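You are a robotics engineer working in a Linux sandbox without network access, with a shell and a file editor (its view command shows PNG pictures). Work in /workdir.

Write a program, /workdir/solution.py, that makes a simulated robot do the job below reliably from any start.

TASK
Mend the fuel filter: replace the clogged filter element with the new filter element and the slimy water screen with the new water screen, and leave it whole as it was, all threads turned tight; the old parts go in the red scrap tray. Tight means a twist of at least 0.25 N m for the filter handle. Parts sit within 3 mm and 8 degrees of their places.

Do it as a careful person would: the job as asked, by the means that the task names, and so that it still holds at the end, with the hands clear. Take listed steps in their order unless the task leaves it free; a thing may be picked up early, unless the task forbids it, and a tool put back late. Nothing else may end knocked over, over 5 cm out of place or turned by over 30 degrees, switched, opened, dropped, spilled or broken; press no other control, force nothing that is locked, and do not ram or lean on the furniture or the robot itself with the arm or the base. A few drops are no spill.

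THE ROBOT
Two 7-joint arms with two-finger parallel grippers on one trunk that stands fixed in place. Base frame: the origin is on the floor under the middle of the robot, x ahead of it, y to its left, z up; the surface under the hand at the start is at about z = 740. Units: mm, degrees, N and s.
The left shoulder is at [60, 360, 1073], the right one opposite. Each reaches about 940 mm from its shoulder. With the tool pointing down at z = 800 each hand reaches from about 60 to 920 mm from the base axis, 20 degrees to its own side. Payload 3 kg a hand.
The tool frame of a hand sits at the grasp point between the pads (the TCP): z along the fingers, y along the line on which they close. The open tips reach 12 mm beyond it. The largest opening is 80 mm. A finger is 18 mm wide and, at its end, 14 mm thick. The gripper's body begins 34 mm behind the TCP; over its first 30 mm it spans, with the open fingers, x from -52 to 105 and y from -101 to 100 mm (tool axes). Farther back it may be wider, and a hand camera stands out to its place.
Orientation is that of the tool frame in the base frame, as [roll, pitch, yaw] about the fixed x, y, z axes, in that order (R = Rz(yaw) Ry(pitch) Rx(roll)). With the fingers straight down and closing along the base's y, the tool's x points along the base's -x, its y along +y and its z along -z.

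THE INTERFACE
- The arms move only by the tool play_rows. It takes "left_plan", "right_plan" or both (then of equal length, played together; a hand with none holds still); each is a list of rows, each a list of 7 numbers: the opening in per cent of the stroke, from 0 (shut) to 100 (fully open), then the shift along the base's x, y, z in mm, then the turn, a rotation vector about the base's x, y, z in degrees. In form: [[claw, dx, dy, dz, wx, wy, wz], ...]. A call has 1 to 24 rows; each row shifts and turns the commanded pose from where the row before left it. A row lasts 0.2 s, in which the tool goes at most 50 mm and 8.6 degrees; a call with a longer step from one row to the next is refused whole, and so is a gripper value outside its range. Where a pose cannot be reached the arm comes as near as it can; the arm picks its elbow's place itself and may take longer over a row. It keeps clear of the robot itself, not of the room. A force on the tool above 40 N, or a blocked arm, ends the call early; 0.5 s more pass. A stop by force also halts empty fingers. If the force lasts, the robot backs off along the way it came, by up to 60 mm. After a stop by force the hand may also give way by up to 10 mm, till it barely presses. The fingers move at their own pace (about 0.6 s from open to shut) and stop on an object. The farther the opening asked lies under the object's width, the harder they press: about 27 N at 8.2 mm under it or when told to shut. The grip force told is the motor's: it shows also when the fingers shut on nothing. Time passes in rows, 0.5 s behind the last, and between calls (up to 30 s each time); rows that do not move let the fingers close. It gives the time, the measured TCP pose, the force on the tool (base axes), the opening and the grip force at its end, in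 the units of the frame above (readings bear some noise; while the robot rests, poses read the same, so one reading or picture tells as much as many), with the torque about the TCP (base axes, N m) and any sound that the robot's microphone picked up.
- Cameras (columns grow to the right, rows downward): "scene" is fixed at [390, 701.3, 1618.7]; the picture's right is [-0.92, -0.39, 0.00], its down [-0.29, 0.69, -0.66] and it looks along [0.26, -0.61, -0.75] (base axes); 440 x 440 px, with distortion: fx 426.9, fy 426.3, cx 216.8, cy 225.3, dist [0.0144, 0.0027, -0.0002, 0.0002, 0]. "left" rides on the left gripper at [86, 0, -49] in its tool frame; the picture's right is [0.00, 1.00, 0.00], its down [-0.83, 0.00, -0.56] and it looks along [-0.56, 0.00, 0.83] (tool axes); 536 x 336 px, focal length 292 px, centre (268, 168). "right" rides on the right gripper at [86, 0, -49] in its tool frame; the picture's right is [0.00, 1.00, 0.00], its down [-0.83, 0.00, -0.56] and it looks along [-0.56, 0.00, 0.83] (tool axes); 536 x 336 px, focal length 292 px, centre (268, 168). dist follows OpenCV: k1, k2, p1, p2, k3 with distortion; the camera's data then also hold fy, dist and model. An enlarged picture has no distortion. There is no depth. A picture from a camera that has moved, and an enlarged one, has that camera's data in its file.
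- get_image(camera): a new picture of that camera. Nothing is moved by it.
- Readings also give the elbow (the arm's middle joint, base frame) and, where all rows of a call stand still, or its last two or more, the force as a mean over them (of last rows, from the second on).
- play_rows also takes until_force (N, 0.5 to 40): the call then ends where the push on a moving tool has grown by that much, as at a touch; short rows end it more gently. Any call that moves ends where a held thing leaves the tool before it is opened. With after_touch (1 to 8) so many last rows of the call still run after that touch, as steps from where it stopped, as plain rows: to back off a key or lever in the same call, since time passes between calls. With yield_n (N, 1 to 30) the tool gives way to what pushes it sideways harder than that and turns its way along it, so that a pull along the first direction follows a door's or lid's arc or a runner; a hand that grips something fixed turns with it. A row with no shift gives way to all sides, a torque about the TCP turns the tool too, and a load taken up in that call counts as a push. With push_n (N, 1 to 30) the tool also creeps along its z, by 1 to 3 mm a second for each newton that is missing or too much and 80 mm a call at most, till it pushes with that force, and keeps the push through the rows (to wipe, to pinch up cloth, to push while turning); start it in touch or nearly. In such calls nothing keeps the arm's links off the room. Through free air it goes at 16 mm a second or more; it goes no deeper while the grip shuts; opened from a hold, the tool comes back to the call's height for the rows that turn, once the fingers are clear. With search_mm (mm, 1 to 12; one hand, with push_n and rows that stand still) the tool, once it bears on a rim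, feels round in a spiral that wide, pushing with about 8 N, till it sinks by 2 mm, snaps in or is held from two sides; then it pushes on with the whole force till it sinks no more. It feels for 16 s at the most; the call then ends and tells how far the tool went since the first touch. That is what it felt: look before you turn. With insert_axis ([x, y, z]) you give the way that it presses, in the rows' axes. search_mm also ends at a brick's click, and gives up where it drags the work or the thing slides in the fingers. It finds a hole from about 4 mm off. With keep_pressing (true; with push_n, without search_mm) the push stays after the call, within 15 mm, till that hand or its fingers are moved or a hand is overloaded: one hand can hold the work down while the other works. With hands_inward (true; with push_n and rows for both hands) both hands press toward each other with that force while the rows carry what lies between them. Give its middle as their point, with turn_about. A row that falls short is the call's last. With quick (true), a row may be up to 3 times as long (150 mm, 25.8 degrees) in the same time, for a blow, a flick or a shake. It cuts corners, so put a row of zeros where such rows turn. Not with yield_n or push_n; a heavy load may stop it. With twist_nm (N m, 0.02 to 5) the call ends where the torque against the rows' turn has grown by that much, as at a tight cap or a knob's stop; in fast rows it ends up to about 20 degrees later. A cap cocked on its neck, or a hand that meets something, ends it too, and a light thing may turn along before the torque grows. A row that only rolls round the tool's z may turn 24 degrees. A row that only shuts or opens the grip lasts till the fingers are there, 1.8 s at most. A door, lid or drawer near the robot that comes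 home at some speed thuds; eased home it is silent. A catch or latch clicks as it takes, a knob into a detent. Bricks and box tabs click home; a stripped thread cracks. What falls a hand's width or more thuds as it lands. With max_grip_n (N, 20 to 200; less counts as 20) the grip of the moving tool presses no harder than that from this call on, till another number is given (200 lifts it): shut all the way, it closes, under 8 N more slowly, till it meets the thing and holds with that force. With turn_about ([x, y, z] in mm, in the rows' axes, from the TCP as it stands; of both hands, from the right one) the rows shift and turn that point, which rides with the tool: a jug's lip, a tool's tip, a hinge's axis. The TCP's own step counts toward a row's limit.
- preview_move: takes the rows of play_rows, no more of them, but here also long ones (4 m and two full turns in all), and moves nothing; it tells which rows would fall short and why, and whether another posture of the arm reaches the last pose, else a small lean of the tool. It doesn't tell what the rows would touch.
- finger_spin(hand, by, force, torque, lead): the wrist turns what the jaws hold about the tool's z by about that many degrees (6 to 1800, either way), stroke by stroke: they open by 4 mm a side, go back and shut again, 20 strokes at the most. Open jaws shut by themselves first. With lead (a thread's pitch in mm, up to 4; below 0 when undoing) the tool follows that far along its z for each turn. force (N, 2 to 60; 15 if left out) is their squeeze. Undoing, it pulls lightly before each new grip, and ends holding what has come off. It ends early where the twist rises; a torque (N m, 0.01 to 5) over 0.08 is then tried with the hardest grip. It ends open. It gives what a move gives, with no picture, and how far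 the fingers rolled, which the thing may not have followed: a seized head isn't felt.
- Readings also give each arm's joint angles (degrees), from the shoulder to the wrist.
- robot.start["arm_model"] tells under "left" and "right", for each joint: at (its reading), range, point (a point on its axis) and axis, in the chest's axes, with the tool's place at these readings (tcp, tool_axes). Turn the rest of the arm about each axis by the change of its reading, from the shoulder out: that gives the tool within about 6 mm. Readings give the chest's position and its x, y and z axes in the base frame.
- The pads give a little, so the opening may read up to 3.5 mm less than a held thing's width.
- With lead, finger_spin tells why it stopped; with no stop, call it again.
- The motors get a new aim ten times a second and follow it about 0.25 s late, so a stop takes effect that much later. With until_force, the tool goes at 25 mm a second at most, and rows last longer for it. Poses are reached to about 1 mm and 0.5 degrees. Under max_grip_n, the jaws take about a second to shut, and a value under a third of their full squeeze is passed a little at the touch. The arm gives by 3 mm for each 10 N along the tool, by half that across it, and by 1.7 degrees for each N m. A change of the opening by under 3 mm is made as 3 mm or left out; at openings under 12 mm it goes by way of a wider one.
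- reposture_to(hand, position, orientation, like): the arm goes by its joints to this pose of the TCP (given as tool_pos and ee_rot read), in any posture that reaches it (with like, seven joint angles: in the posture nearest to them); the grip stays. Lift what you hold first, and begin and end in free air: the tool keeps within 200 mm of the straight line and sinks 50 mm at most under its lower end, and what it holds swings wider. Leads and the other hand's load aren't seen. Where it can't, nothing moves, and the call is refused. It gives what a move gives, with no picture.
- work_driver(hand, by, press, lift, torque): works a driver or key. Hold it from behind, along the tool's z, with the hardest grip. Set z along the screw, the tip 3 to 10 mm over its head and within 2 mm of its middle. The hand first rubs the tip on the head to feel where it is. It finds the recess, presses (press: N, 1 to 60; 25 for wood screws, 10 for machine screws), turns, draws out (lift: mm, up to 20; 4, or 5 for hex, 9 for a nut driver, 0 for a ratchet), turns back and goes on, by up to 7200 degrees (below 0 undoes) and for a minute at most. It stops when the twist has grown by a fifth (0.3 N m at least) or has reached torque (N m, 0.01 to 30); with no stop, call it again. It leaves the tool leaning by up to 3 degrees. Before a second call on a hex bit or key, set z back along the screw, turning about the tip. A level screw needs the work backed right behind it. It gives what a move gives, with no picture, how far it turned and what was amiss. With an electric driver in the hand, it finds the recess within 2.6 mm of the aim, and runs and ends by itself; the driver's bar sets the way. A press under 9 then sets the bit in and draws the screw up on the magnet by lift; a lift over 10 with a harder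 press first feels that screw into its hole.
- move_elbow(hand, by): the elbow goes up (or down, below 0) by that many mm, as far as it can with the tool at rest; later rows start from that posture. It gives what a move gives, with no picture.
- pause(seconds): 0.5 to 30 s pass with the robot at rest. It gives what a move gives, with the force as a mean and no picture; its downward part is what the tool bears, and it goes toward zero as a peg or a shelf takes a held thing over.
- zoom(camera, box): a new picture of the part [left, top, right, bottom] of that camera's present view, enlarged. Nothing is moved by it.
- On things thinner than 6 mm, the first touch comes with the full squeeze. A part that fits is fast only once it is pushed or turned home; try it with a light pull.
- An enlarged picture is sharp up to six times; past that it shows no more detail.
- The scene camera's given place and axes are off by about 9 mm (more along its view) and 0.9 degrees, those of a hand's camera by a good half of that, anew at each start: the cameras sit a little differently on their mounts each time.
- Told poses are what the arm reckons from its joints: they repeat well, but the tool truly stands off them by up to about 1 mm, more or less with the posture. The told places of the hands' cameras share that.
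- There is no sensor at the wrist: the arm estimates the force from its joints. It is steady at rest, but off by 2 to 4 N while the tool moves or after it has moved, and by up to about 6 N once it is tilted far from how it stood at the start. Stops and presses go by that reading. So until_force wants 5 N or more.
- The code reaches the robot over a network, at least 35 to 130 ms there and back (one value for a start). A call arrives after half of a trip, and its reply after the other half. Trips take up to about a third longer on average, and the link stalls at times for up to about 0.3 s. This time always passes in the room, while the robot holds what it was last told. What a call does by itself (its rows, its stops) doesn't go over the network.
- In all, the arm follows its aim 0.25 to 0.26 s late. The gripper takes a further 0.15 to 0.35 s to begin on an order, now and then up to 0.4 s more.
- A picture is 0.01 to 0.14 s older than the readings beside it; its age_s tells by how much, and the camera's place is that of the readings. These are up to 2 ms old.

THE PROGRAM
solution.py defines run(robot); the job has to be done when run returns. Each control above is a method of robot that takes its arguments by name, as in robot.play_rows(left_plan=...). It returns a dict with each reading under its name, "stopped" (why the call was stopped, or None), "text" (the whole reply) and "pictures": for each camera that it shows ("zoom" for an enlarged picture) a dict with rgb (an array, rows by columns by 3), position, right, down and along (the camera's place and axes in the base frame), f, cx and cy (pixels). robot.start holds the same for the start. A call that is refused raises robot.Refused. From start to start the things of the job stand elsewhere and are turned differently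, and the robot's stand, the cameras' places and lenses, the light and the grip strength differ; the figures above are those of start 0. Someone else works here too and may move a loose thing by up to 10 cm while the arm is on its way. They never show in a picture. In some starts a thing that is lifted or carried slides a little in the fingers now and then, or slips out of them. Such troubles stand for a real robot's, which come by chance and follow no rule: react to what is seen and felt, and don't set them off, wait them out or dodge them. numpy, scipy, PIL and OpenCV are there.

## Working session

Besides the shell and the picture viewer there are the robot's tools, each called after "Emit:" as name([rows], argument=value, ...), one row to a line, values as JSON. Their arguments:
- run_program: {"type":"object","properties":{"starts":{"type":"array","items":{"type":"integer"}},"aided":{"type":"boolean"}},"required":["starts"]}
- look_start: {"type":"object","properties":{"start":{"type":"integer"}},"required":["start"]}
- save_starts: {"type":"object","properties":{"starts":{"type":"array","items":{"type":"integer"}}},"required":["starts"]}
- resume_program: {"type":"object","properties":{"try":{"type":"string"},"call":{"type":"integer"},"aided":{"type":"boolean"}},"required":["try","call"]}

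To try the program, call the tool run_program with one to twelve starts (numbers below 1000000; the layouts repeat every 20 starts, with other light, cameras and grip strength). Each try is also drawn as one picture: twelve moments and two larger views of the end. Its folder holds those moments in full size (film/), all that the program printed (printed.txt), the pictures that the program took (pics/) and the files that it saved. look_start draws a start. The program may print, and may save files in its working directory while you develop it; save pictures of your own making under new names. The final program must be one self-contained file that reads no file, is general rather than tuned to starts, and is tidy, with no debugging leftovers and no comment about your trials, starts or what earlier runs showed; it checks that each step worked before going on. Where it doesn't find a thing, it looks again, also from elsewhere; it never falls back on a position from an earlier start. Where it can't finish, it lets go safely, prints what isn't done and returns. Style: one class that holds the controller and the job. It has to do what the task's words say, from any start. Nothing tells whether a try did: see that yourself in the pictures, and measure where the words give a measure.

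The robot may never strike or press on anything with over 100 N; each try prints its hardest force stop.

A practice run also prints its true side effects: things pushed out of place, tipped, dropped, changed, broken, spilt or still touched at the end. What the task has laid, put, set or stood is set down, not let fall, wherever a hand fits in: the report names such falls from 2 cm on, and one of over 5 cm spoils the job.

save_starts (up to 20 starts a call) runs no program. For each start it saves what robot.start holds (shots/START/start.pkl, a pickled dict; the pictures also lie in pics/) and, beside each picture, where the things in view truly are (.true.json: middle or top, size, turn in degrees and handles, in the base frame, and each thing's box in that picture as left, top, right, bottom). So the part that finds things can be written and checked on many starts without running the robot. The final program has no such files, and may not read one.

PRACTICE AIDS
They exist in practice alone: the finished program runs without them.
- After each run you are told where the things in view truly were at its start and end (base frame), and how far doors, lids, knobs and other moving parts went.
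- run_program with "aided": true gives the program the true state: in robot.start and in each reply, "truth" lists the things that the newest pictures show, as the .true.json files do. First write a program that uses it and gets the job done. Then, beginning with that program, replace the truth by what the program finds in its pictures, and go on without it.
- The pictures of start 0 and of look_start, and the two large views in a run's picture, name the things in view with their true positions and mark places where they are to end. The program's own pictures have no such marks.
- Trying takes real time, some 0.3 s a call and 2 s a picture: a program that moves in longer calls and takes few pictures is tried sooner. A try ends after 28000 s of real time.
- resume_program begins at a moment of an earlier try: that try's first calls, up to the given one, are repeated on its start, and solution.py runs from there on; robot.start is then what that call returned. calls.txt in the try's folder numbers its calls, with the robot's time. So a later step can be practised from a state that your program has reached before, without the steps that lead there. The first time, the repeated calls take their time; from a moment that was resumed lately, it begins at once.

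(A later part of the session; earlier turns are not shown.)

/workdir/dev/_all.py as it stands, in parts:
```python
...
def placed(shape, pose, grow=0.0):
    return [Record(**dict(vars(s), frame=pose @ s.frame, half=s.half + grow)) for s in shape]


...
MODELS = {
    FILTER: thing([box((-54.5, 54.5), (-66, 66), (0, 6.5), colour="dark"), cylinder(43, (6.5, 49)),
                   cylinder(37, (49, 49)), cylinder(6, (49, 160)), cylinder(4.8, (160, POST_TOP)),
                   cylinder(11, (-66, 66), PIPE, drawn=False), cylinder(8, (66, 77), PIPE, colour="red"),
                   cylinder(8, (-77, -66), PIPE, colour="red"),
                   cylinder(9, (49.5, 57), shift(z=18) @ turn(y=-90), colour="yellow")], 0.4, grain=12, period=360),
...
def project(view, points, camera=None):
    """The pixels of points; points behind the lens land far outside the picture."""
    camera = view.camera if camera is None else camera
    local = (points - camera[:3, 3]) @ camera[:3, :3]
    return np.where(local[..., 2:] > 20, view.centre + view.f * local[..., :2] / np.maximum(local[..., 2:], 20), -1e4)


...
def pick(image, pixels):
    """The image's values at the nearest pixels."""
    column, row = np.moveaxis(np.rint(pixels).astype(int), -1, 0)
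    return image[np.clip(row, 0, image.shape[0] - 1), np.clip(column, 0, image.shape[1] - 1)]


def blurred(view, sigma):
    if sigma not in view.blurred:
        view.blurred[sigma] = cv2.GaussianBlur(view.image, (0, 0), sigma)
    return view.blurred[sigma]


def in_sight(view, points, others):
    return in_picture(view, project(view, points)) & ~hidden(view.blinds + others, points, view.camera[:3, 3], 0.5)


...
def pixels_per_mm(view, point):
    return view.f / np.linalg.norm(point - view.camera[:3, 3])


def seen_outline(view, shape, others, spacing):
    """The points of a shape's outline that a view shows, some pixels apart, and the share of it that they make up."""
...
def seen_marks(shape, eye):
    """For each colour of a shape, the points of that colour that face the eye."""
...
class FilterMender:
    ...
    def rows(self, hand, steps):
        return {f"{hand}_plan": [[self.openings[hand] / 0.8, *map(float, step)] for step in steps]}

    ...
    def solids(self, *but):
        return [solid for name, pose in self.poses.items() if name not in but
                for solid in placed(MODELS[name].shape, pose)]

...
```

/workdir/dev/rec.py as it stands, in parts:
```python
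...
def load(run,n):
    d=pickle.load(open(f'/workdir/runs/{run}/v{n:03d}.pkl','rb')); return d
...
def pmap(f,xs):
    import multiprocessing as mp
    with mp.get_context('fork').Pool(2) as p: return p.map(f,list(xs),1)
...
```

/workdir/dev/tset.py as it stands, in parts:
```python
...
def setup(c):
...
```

```bash
cd /workdir && grep -v 'rec .*cover' runs/020_start42/log.txt | sed 's/RuntimeError: //; s/filter //' | cut -c1-170 | awk '/plan spring plate -> post/{f=1} f' | head -52; echo; grep -A12 -m1 'plan new water' runs/020_start51/log.txt | cut -c1-170;  grep 'rec.*tray' runs/020_start51/log.txt | cut -c1-170
```

```text
[361] t=624 plan spring plate -> post cpu=0.7 ('right', 0, -105, [139.0, 47.0, -142.0, 139.0, 27.0, 83.0, -92.0], array([640.8,  10.1, 882. ]))
  rec v113 spring plate n=1 s=1.10 at [ 470.4 -338.7  749. ] err [-0.6  1.3 -0.   0. ]
  pinch spring plate 25.0 33.7 [1.0, 0.1, -1.4]
   [371] t=636 right z=[526.5, -223.5, 872.0] F=[0.2, -0.1, -1.5] Tz=0.02 w=14.9 {} stopped in row 5 (right hand): the held thing left the tool; the comma 
MISHAP the spring plate is not in the fingers [371]
  rec v117 spring plate n=2 s=0.17 at [641.2   9.5 860.2] err [132.2 265.5 111.2   0.1]
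  rec v119 spring plate n=2 s=0.30 at [640.3   4.1 872.9] err [131.3 260.1 123.9  10.1]
  rec v120 spring plate n=1 s=1.15 at [ 508.7 -254.4  749. ] err [-0.3  1.6 -0.   0. ]
[383] t=653 plan spring plate -> post cpu=0.8 ('right', 0, -30, [61.0, -48.0, -38.0, 139.0, -28.0, 83.0, -114.0], array([640.8,  10.1, 882. ]))
  rec v121 spring plate n=1 s=1.22 at [ 509.1 -254.6  749. ] err [ 0.1  1.4 -0.   0. ]
  pinch spring plate 25.0 34.0 [0.4, -0.2, -0.9]
   [395] t=668 right z=[594.1, -84.4, 918.0] F=[0.4, 1.0, -1.2] Tz=-0.01 w=14.9 {} stopped in row 8 (right hand): the held thing left the tool; the comma 
MISHAP the spring plate is not in the fingers [395]
  rec v125 spring plate n=2 s=0.21 at [641.4   9.9 859.4] err [ 57.4 128.9 110.4   0.1]
  rec v127 spring plate n=2 s=0.42 at [646.9  10.4 874.6] err [ 62.9 129.4 125.6  11.4]
  rec v128 spring plate n=1 s=1.06 at [588.4 201.5 755.2] err [  4.4 320.5   6.2 116. ]
[405] t=676 plan spring plate -> post cpu=0.1 None
[405] t=676 plan spring plate -> table cpu=0.4 None
MISHAP neither hand can take the spring plate [405]
  rec v130 spring plate n=2 s=0.18 at [641.3   9.6 860.1] err [ 57.3 128.6 111.1   0.1]
  rec v132 spring plate n=2 s=0.29 at [640.3   4.2 872.9] err [ 56.3 123.2 123.9  10.1]
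  rec v133 spring plate n=1 s=1.08 at [588.5 201.7 755.2] err [  4.5 320.7   6.2 116. ]
  rec v134 spring plate n=1 s=1.07 at [591.5 218.4 755.2] err [  7.5 337.4   6.2 116. ]
[411] t=676 plan spring plate -> post cpu=0.1 None
[411] t=676 plan spring plate -> table cpu=0.6 None
MISHAP neither hand can take the spring plate [411]
  rec v136 spring plate n=2 s=0.19 at [641.3   9.7 859.6] err [ 57.3 128.7 110.6   0.1]
  rec v138 spring plate n=2 s=0.29 at [640.3   4.2 872.8] err [ 56.3 123.2 123.8   9.8]
  rec v139 spring plate n=1 s=1.08 at [588.7 203.1 755.2] err [  4.7 322.1   6.2 116. ]
  rec v140 spring plate n=1 s=0.76 at [591.2 222.1 755.2] err [  7.2 341.1   6.2 116. ]
  rec v142 spring plate n=2 s=1.15 at [ 584.6 -117.   749. ] err [0.6 2.  0.  0. ]
[421] t=702 plan spring plate -> post cpu=0.8 ('right', 0, -75, [-24.0, -40.0, 27.0, 140.0, 17.0, 78.0, -112.0], array([640.8,  10.1, 882. ]))
  rec v143 spring plate n=1 s=1.19 at [ 585.3 -119.1  749. ] err [ 1.3 -0.1 -0.   0. ]
  pinch spring plate 24.8 32.8 [0.2, 0.5, -1.5]
  held v144 spring plate ok=True scores [97. 63. 71. 93. 63. 63. 82. 77. 74. 55.] change [0. 0. 0. 0. 0. 0.] err [ 0.4 -0.8  0.6  0.3]
  post shift [-0.5  0.2]
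  release spring plate [640.4   9.9 882.5] [-1.0, -4.5, 2.5]
  rec v145 spring plate n=1 s=1.25 at [640.5   9.9 871. ] err [ 0.5 -1.1  0.   0.2]
[449] t=744 plan cover -> post cpu=0.6 ('right', 0, 98, [138.0, 48.0, -142.0, 139.0, 28.0, 83.0, 64.0], array([640.8,  10.1, 899.5]))
  pinch cover 31.3 31.8 [0.5, 0.3, -2.0]
  held v149 cover ok=True scores [69.  7. 12. 10. 27. 58. 67. 37. 23. 28.] change [0. 0. 0. 0. 0. 0.] err [ 0.2 -0.4 -0.3  0.4]
  post shift [-0.2  0.9]
   [465] t=774 right z=[640.2, 11.1, 905.3] F=[-1.5, 0.1, -0.3] Tz=0.24 w=31.3 {'until_force': 7} stopped in row 10 (right hand): the force on the tool changed by as mu 
   [466] t=777 right z=[639.9, 10.2, 898.8] F=[-0.1, 1.1, -1.1] Tz=0.17 w=31.3 {'push_n': 8, 'search_mm': 7, 'insert_axis': [0, 0, -1]} stopped in row 3 (right hand): it 
  release cover [640.   10.2 898.8] [-0.7, 0.7, 2.3]
[477] t=795 plan handle -> post cpu=0.4 ('left', 0, 91, [70.0, -54.0, -44.0, 138.0, -34.0, 88.0, -47.0], array([640.8,  10.1, 919. ]))
  rec v153 handle n=1 s=0.86 at [461.   10.1 754. ] err [ 1.   0.1 -0.   0. ]
  held v154 handle ok=True scores [64. 59. 52. 64. 67. 92. 69. 68. 60. 37.] change [0. 0. 0. 0. 0. 0.] err [ 0.1 -0.4 -1.4  0.2]
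  post shift [0.5 1.3]
   [492] t=814 left z=[640.8, 10.5, 930.4] F=[0.6, -0.7, 0.4] Tz=0.04 w=21.6 {'until_force': 7} stopped in row 9 (left hand): the force on the tool changed by as much 
   [493] t=817 left z=[639.9, 9.9, 924.1] F=[0.6, -1.9, 0.8] Tz=0.27 w=21.6 {'push_n': 8, 'search_mm': 7, 'insert_axis': [0, 0, -1]} stopped in row 3 (left hand): it sank
  release handle [639.9   9.9 924.1] [0.4, -1.2, 2.5]

[296] t=510 plan new water screen -> post cpu=0.3 ('right', 50, -17, [4.0, -29.0, -2.0, 142.0, -40.0, 24.0, -130.0], array([690.5, -40. , 803.2]))
  rec v102 new water screen n=1 s=0.04 at [ 746.8 -216.6  752.1] err [ 32.8 -11.6   0.1   0. ]
MISHAP RuntimeError: the new water screen is not where it was expected [298]
  rec v106 new water screen n=2 s=0.00 at [690.1 -40.3 787. ] err [-23.9 164.7  35.    0.2]
  rec v108 new water screen n=2 s=0.02 at [687.4 -43.  913.9] err [-26.6 162.  161.9   9.2]
  rec v110 new water screen n=2 s=1.00 at [ 710.8 -205.5  752. ] err [-3.2 -0.5  0.   0. ]
[311] t=532 plan new water screen -> post cpu=0.3 ('right', 50, 51, [-6.0, -33.0, 19.0, 139.0, 61.0, 44.0, 107.0], array([690.5, -40. , 803.2]))
  rec v111 new water screen n=1 s=1.52 at [ 715.  -205.6  752.1] err [ 1.  -0.6  0.1  0. ]
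  pinch new water screen 52.8 29.2 [0.2, -0.6, 1.8]
  held v112 new water screen ok=True scores [158. 129. 114. 152. 161. 157. 155. 143.  91.  60.] change [0. 0. 0. 0. 0. 0.] err [-0.1 -1.  -0.2 -0.6]
  post shift [ 0.5 -0.3]
   [329] t=557 right z=[689.7, -41.6, 892.5] F=[-1.7, -0.7, 2.7] Tz=-0.05 w=52.5 {'until_force': 7} stopped in row 3 (right hand): the force on the tool changed by as muc
   [330] t=563 right z=[689.6, -41.6, 864.9] F=[-1.4, 0.7, -1.0] Tz=-0.27 w=52.5 {'push_n': 8, 'search_mm': 7, 'insert_axis': [0, 0, -1]} stopped in row 3 (right hand): i
  rec v15 scrap tray n=1 s=1.20 at [650.4 256.9 757.5] err [-2.6 -0.1 -0. ]
  rec v91 scrap tray n=2 s=0.85 at [655.6 259.9 757.5] err [2.6 2.9 0.5 0. ]
  rec v98 scrap tray n=2 s=0.77 at [654.7 252.  757.4] err [-1.3  2.   0.4  0. ]
```

```bash
cd /workdir && grep -H ' held v' runs/020*/log.txt | grep -v start43 | python -c "
import sys,re,numpy as np
for l in sys.stdin:
    m=re.search(r'start(\d+).*held v(\d+) (.*?) ok=(\w+).*change \[(.*?)\] err \[(.*?)\]',l); e=np.array(m[6].split(),float); c=np.array(m[5].split(),float)
    if np.abs(e).max()>2.2 or m[4]=='False': print(m[1],m[2],m[3],m[4],c,e)
"; grep -n -B4 -A2 -i 'limit\|over 40\|force on the tool [^c]\|blocked' runs/020_start45/log.txt | cut -c1-200 | head -20; grep -h 'twist_nm' runs/020_start41/log.txt | cut -c1-160; tail -qn1 runs/020_start4[1246]/log.txt runs/020_start51/log.txt; grep -h '^filter \[' runs/020*/log.txt | cut -c1-75
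```

```text
40 101 slimy water screen True [0. 0. 0. 0. 0. 0.] [ 3.2 -0.9 -0.4 -2.9]
40 112 new filter element False [ 1.  -1.5  3.1 -0.   5.  -0.2] [ 2.5  0.4 -0.8  5.2]
40 113 new filter element True [0. 0. 0. 0. 0. 0.] [ 1.8  1.8 -0.7 -4.8]
41 88 slimy water screen True [0. 0. 0. 0. 0. 0.] [ 2.2 -1.5 -0.6 -5.7]
41 99 new filter element False [ 1.6 -0.2  5.1 -0.   6.  -0.1] [ 1.6  2.8 -2.   6. ]
41 100 new filter element True [0. 0. 0. 0. 0. 0.] [ 1.6  2.3 -3.1 -5.9]
42 97 slimy water screen False [-6.3  0.4 -1.4 -0.1 -4.1 -0.1] [-0.5 -0.7 -2.  -1.2]
44 38 spring plate False [-5.7 -0.8  2.  -0.1  0.4  0. ] [ 2.7 -2.3 -3.5 -0.6]
44 39 spring plate True [0. 0. 0. 0. 0. 0.] [ 3.1 -2.  -3.  -0.6]
44 62 slimy water screen False [-6.4 -0.2  3.1  0.1 -1.5  0.1] [ 0.3 -4.1  0.3 -3.6]
44 63 slimy water screen True [0. 0. 0. 0. 0. 0.] [ 1.7 -4.2 -0.7 -2.9]
45 30 filter cover True [0. 0. 0. 0. 0. 0.] [-0.6  0.4  2.9  0.1]
45 99 slimy water screen False [-5.6  0.9  0.4 -0.  -2.6 -0. ] [-0.1  2.8 -3.9 -3.3]
45 100 slimy water screen True [0. 0. 0. 0. 0. 0.] [ 0.2  2.6 -4.4 -3. ]
45 112 new filter element False [0.9 0.3 4.1 0.  5.2 0.1] [ 0.4  0.7 -2.4  5.3]
45 113 new filter element True [0. 0. 0. 0. 0. 0.] [ 1.7  0.3 -1.8 -4.6]
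46 94 slimy water screen True [0. 0. 0. 0. 0. 0.] [ 0.9  1.6 -0.3 -3.1]
46 135 new filter element True [0. 0. 0. 0. 0. 0.] [-0.3 -2.9  0.   0.1]
47 213 spring plate True [0. 0. 0. 0. 0. 0.] [-0.6  2.3  0.5  0.2]
47 234 slimy water screen False [-7.  -0.4  3.3 -0.  -3.  -0. ] [-1.5 -2.3 -4.4 -3.2]
47 235 slimy water screen True [0. 0. 0. 0. 0. 0.] [-1.1 -2.4 -5.6 -2.7]
48 102 slimy water screen False [-5.8  2.1 -0.5  0.1 -5.9  0.1] [-2.  -0.  -1.4  1. ]
48 103 slimy water screen True [0. 0. 0. 0. 0. 0.] [-2.8 -1.  -1.2 -0.7]
49 87 spring plate True [0. 0. 0. 0. 0. 0.] [ 0.1  0.6  2.7 -0.9]
49 97 clogged filter element True [0. 0. 0. 0. 0. 0.] [-1.1  2.4  0.1  0.2]
49 108 slimy water screen False [-4.2 -1.2 -0.3 -0.3 -3.4 -0.4] [-1.4  1.7 -1.2 -1.7]
49 130 new filter element False [ 2.8 -1.3  4.4  0.   5.2  0.1] [ 1.   2.5 -0.2  5.3]
49 131 new filter element True [0. 0. 0. 0. 0. 0.] [ 1.5  2.1 -2.1 -4.8]
50 107 slimy water screen False [-5.2 -1.6 -0.7  0.  -2.3  0. ] [-0.1  1.7 -2.2 -1.6]
50 108 slimy water screen True [0. 0. 0. 0. 0. 0.] [ 0.7  1.4 -2.7 -1.6]
50 129 new filter element False [ 1.1 -0.4  4.8 -0.   4.9 -0. ] [-0.9  2.2 -2.   4.6]
50 130 new filter element True [0. 0. 0. 0. 0. 0.] [-0.5  1.6 -1.8 -4.6]
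50 383 filter handle False [-7.1 -0.2  2.8  0.  -0.3  0.4] [ 1.3 -5.2 -4.2  0.4]
50 384 filter handle True [0. 0. 0. 0. 0. 0.] [ 0.8 -6.5 -4.3 -0.6]
51 96 slimy water screen False [-6.   1.   0.2  0.  -2.4  0. ] [-1.9 -0.5 -3.1 -1.6]
51 97 slimy water screen True [0. 0. 0. 0. 0. 0.] [-2.3 -0.1 -3.1 -1.6]
51 243 filter cover True [0. 0. 0. 0. 0. 0.] [ 1.  -3.4  0.5  0.2]
6-  rec v22 new filter element n=2 s=1.27 at [ 657.6 -100.9  767.9] err [-1.4  1.1 -0.1  0. ]
7-[54] t=102 plan filter handle -> None cpu=0.1 ('left', 0, 90, [67.0, -51.0, -42.0, 138.0, -32.0, 86.0, -50.0], [])
8-  rec v23 filter handle n=1 s=0.89 at [638.8  10.  913. ] err [-1.2  0.  -2.   0.2]
9-  post shift [-0.7  0.1]
10:   [62] t=112 left z=[639.9, 10.2, 919.6] F=[2.7, -0.1, 0.1] Tz=0.25 w=21.6 {} stopped in row 1 (left hand): the force on the tool passed its limit a 
11-   [64] t=116 left z=[640.0, 10.8, 920.3] F=[0.8, -1.0, -0.2] Tz=0.23 w=21.6 {'until_force': 8} stopped in row 3 (left hand): the force on the tool changed by as much 
12-   [72] t=128 left z=[640.0, 10.1, 920.1] F=[5.0, -3.4, 0.0] Tz=-0.04 w=21.6 {'until_force': 8} stopped in row 3 (left hand): the force on the tool changed by as much 
   [493] t=799 left z=[740.6, 11.3, 918.7] F=[0.0, 2.7, 0.0] Tz=-0.44 w=21.7 {'twist_nm': 0.5} stopped in row 4 (left hand): the torque grew by the amount asked
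end t 813.7 cpu 126.241642405 calls 507 pics 122
end t 948.4 cpu 174.332528108 calls 577 pics 161
end t 816.9 cpu 187.600753018 calls 525 pics 163
end t 1087.3 cpu 287.841150789 calls 672 pics 252
end t 1137.7 cpu 303.158966891 calls 675 pics 255
filter [740.9   9.9 740. ] err [ 0.8 -0.1  0.   0. ] scores [ 84. 158. 171.
filter [741.5  10.7 740.3] err [1.5 0.7 0.3 0. ] scores [ 86. 145. 166.  85
filter [640.8  10.2 740. ] err [ 0.8  0.1 -0.   0. ] scores [102. 134. 166.
filter [640.2  59.9 740.2] err [ 0.2 -0.1  0.2  0. ] scores [107. 124. 151.
filter [639.2 -39.9 740.1] err [-0.8  0.1  0.1  0. ] scores [102. 155. 128.
filter [639.5  10.6 739.9] err [-0.5  0.6 -0.1  0. ] scores [108. 120. 176.
filter [639.9 -39.7 740.3] err [-0.1  0.3  0.3  0. ] scores [102. 122. 155.
filter [639.6 -89.5 740.1] err [-0.5  0.5  0.1  0. ] scores [110. 147. 170.
filter [639.7   9.5 740. ] err [-0.3 -0.5  0.   0. ] scores [103. 125. 158.
filter [739.7 -88.4 739.8] err [-0.3  1.6 -0.2  0. ] scores [105. 152. 162.
filter [690.3 -40.1 740.1] err [ 0.3 -0.1  0.1  0. ] scores [111. 140. 162.
filter [690.5 -40.  740.2] err [ 0.5 -0.   0.2  0. ] scores [102. 149. 175.
```

View /workdir/runs/020_start41/film.png

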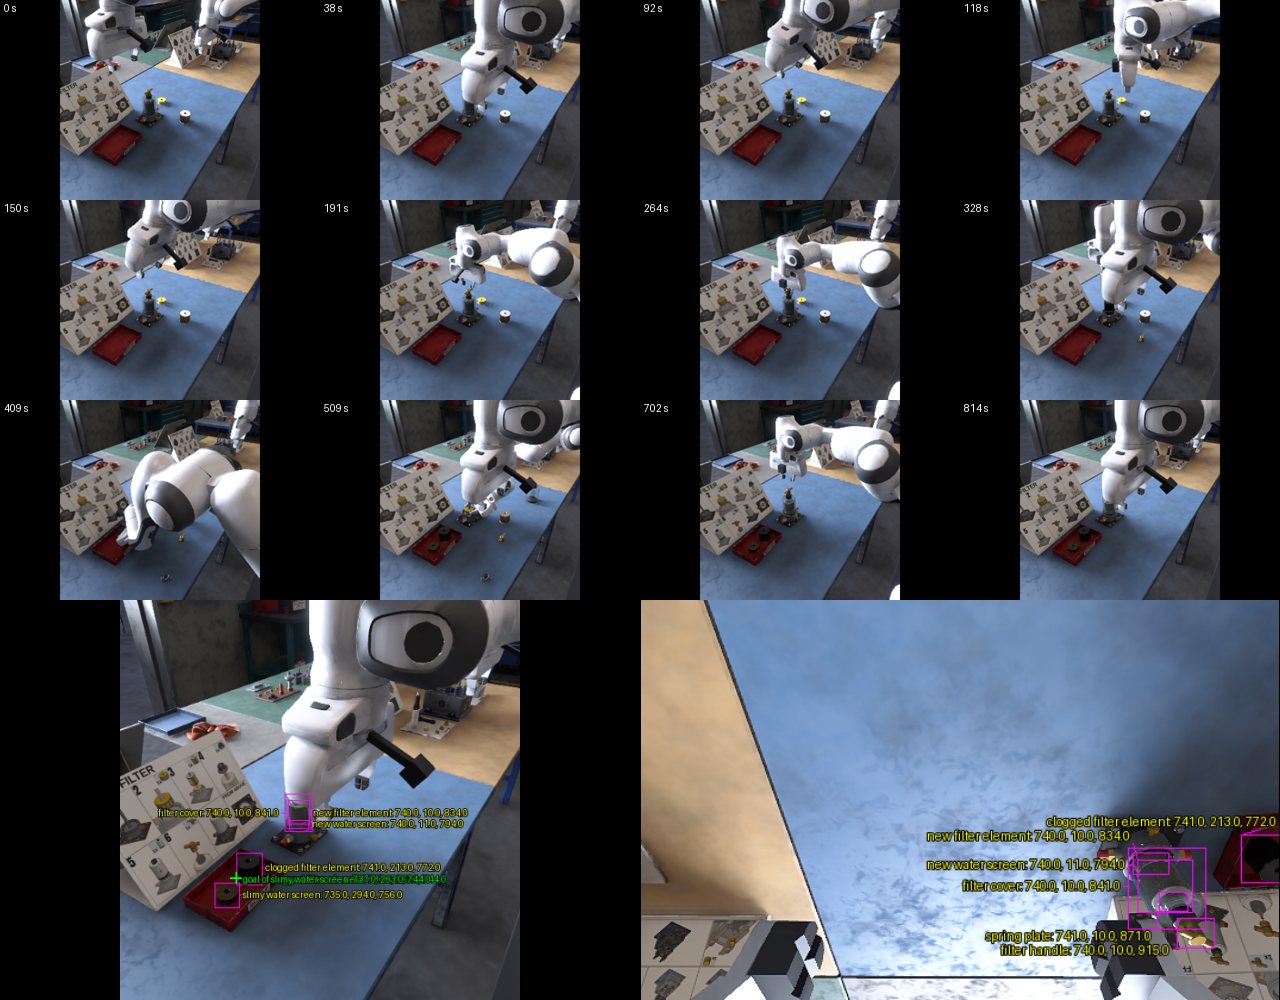

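```bash
cd /workdir && export OMP_NUM_THREADS=1 OPENBLAS_NUM_THREADS=1 && cat > dev/t.py <<'E'
exec(open('/workdir/dev/tset.py').read())
R=[r for r in pickle.load(open('dev/res.pkl','rb')) if not(r['near'] and r['e']>8)]
def raw(r):
    m,views,g,post=setup(r); model=MODELS[r['name']]; sh=placed(model.shape,r['pose']); o=m.solids(r['name']); rows=[]; share=0; cols={}
    for v in views:
        reach=max(1.2,pixels_per_mm(v,sh[0].frame[:3,3])); im=blurred(v,max(1,round(reach/2.5))); l=seen_outline(v,sh,o,2*reach); share=max(share,l.share)
        d=lambda px,w:((pick(im,px+w)-pick(im,px-w))**2).sum(-1)
        n=reach*l.normals; t=n[:,::-1]*[1,-1]
        rows.append(np.c_[d(l.pixels,n),d(l.pixels,t),np.minimum(d(l.pixels+2.5*n,n),d(l.pixels-2.5*n,n)),l.owners])
        for c,p in seen_marks(sh,v.camera[:3,3]).items(): cols.setdefault(c,[np.full(2,.4)]).append(pick(v.colours[c],project(v,p[in_sight(v,p,o)])))
    return dict(r,rows=np.vstack(rows),share=share,tint=np.exp(np.mean([np.log(np.hstack(x).mean()) for x in cols.values()])))
pickle.dump(pmap(raw,R),open('dev/raw.pkl','wb'))
E
python dev/t.py; cat > dev/t2.py <<'E'
import pickle,numpy as np,itertools
R=pickle.load(open('dev/raw.pkl','rb'))
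def score(r,K,N,B,P,pw,side):
    a,c,s,o=r['rows'].T; c=K*c+side*s; e=(a-c)/(a+c+N*N); 
    if not len(e): return 0
    ks=np.unique(o); n=np.array([(o==k).sum() for k in ks]); m=np.maximum(np.array([e[o==k].sum() for k in ks])/(n+1),0)+B
    v=np.exp(np.average(np.log(m),weights=np.sqrt(n))) if pw==0 else np.average(m**pw,weights=np.sqrt(n))**(1/pw)
    return min(1,r['share']/.6)*v*r['tint']**P
for K,N,B,P,pw,side in [(2,5,.05,.5,0,0),(2,5,.05,.5,-1,0),(2,5,.05,.3,-1,0),(2,5,.05,.3,-2,0),(2,3,.05,.3,-1,0),(2,8,.05,.3,-1,0),(4,5,.05,.3,-1,0),(2,5,.05,.3,-1,.5),(2,5,.05,.3,-1,1),(2,3,.05,.3,-1,1),(1,3,.05,.3,-1,1),(2,3,.05,.3,0,1),(2,3,.05,0,-1,1)]:
    out=''
    for nm in ('cover','plate','slimy','new water','new filter','clogged','handle'):
        T=np.sort([score(r,K,N,B,P,pw,side) for r in R if nm in r['name'] and r['near']]); Fa=np.sort([0,0]+[score(r,K,N,B,P,pw,side) for r in R if nm in r['name'] and not r['near']])
        out+=f" | {nm[:5]} T{T[0]*100:.0f},{T[2]*100:.0f},{np.median(T)*100:.0f} F{Fa[-1]*100:.0f},{Fa[-2]*100:.0f}"
    print((K,N,P,pw,side),out)
E
python dev/t2.py
```

```text
(2, 5, 0.5, 0, 0)  | cover T33,34,49 F41,38 | plate T36,46,54 F40,29 | slimy T28,32,69 F23,17 | new w T38,40,76 F29,19 | new f T44,53,75 F10,9 | clogg T52,53,60 F0,0 | handl T45,48,54 F0,0
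(2, 5, 0.5, -1, 0)  | cover T31,32,49 F39,38 | plate T30,42,52 F40,25 | slimy T28,32,69 F23,17 | new w T38,40,76 F29,19 | new f T40,53,75 F10,7 | clogg T52,53,60 F0,0 | handl T45,48,54 F0,0
(2, 5, 0.3, -1, 0)  | cover T36,37,54 F41,40 | plate T30,42,53 F43,25 | slimy T39,40,73 F25,23 | new w T47,56,80 F32,20 | new f T46,56,78 F11,8 | clogg T61,62,66 F0,0 | handl T49,53,59 F0,0
(2, 5, 0.3, -2, 0)  | cover T33,36,54 F41,38 | plate T27,39,51 F43,22 | slimy T39,40,73 F25,23 | new w T47,56,80 F32,20 | new f T42,56,78 F10,7 | clogg T60,62,65 F0,0 | handl T49,52,59 F0,0
(2, 3, 0.3, -1, 0)  | cover T38,40,56 F43,40 | plate T30,43,54 F43,26 | slimy T39,40,74 F26,23 | new w T49,56,80 F31,18 | new f T46,58,78 F10,8 | clogg T61,62,66 F0,0 | handl T49,53,59 F0,0
(2, 8, 0.3, -1, 0)  | cover T31,33,52 F39,39 | plate T31,41,52 F43,24 | slimy T38,40,72 F24,24 | new w T46,54,80 F31,21 | new f T46,54,78 F10,8 | clogg T60,62,65 F0,0 | handl T49,52,59 F0,0
(4, 5, 0.3, -1, 0)  | cover T17,18,44 F28,24 | plate T8,19,35 F35,13 | slimy T27,30,60 F18,13 | new w T39,48,70 F19,7 | new f T21,38,67 F5,5 | clogg T47,48,53 F0,0 | handl T34,38,46 F0,0
(2, 5, 0.3, -1, 0.5)  | cover T21,25,48 F25,24 | plate T19,25,38 F39,22 | slimy T35,37,71 F20,16 | new w T44,51,79 F28,14 | new f T28,45,74 F6,6 | clogg T55,57,63 F0,0 | handl T43,48,55 F0,0
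(2, 5, 0.3, -1, 1)  | cover T12,14,45 F18,18 | plate T12,14,27 F36,18 | slimy T33,36,69 F17,14 | new w T42,48,77 F25,9 | new f T15,35,71 F6,6 | clogg T49,53,61 F0,0 | handl T38,43,51 F0,0
(2, 3, 0.3, -1, 1)  | cover T12,12,45 F17,17 | plate T11,15,27 F36,17 | slimy T33,36,70 F17,13 | new w T42,49,77 F23,9 | new f T15,35,71 F6,5 | clogg T49,53,61 F0,0 | handl T38,43,51 F0,0
(1, 3, 0.3, -1, 1)  | cover T23,28,53 F28,25 | plate T26,29,40 F42,33 | slimy T39,45,79 F24,18 | new w T47,54,83 F32,18 | new f T30,47,78 F11,9 | clogg T58,63,69 F0,0 | handl T47,53,61 F0,0
(2, 3, 0.3, 0, 1)  | cover T20,22,46 F20,20 | plate T19,23,35 F37,23 | slimy T33,36,70 F17,13 | new w T42,49,77 F23,9 | new f T29,40,72 F6,6 | clogg T50,54,61 F0,0 | handl T38,44,52 F0,0
(2, 3, 0, -1, 1)  | cover T13,13,56 F20,20 | plate T11,15,28 F41,17 | slimy T50,55,75 F26,16 | new w T60,66,85 F25,11 | new f T16,37,78 F6,6 | clogg T50,55,72 F0,0 | handl T43,50,58 F0,0
```

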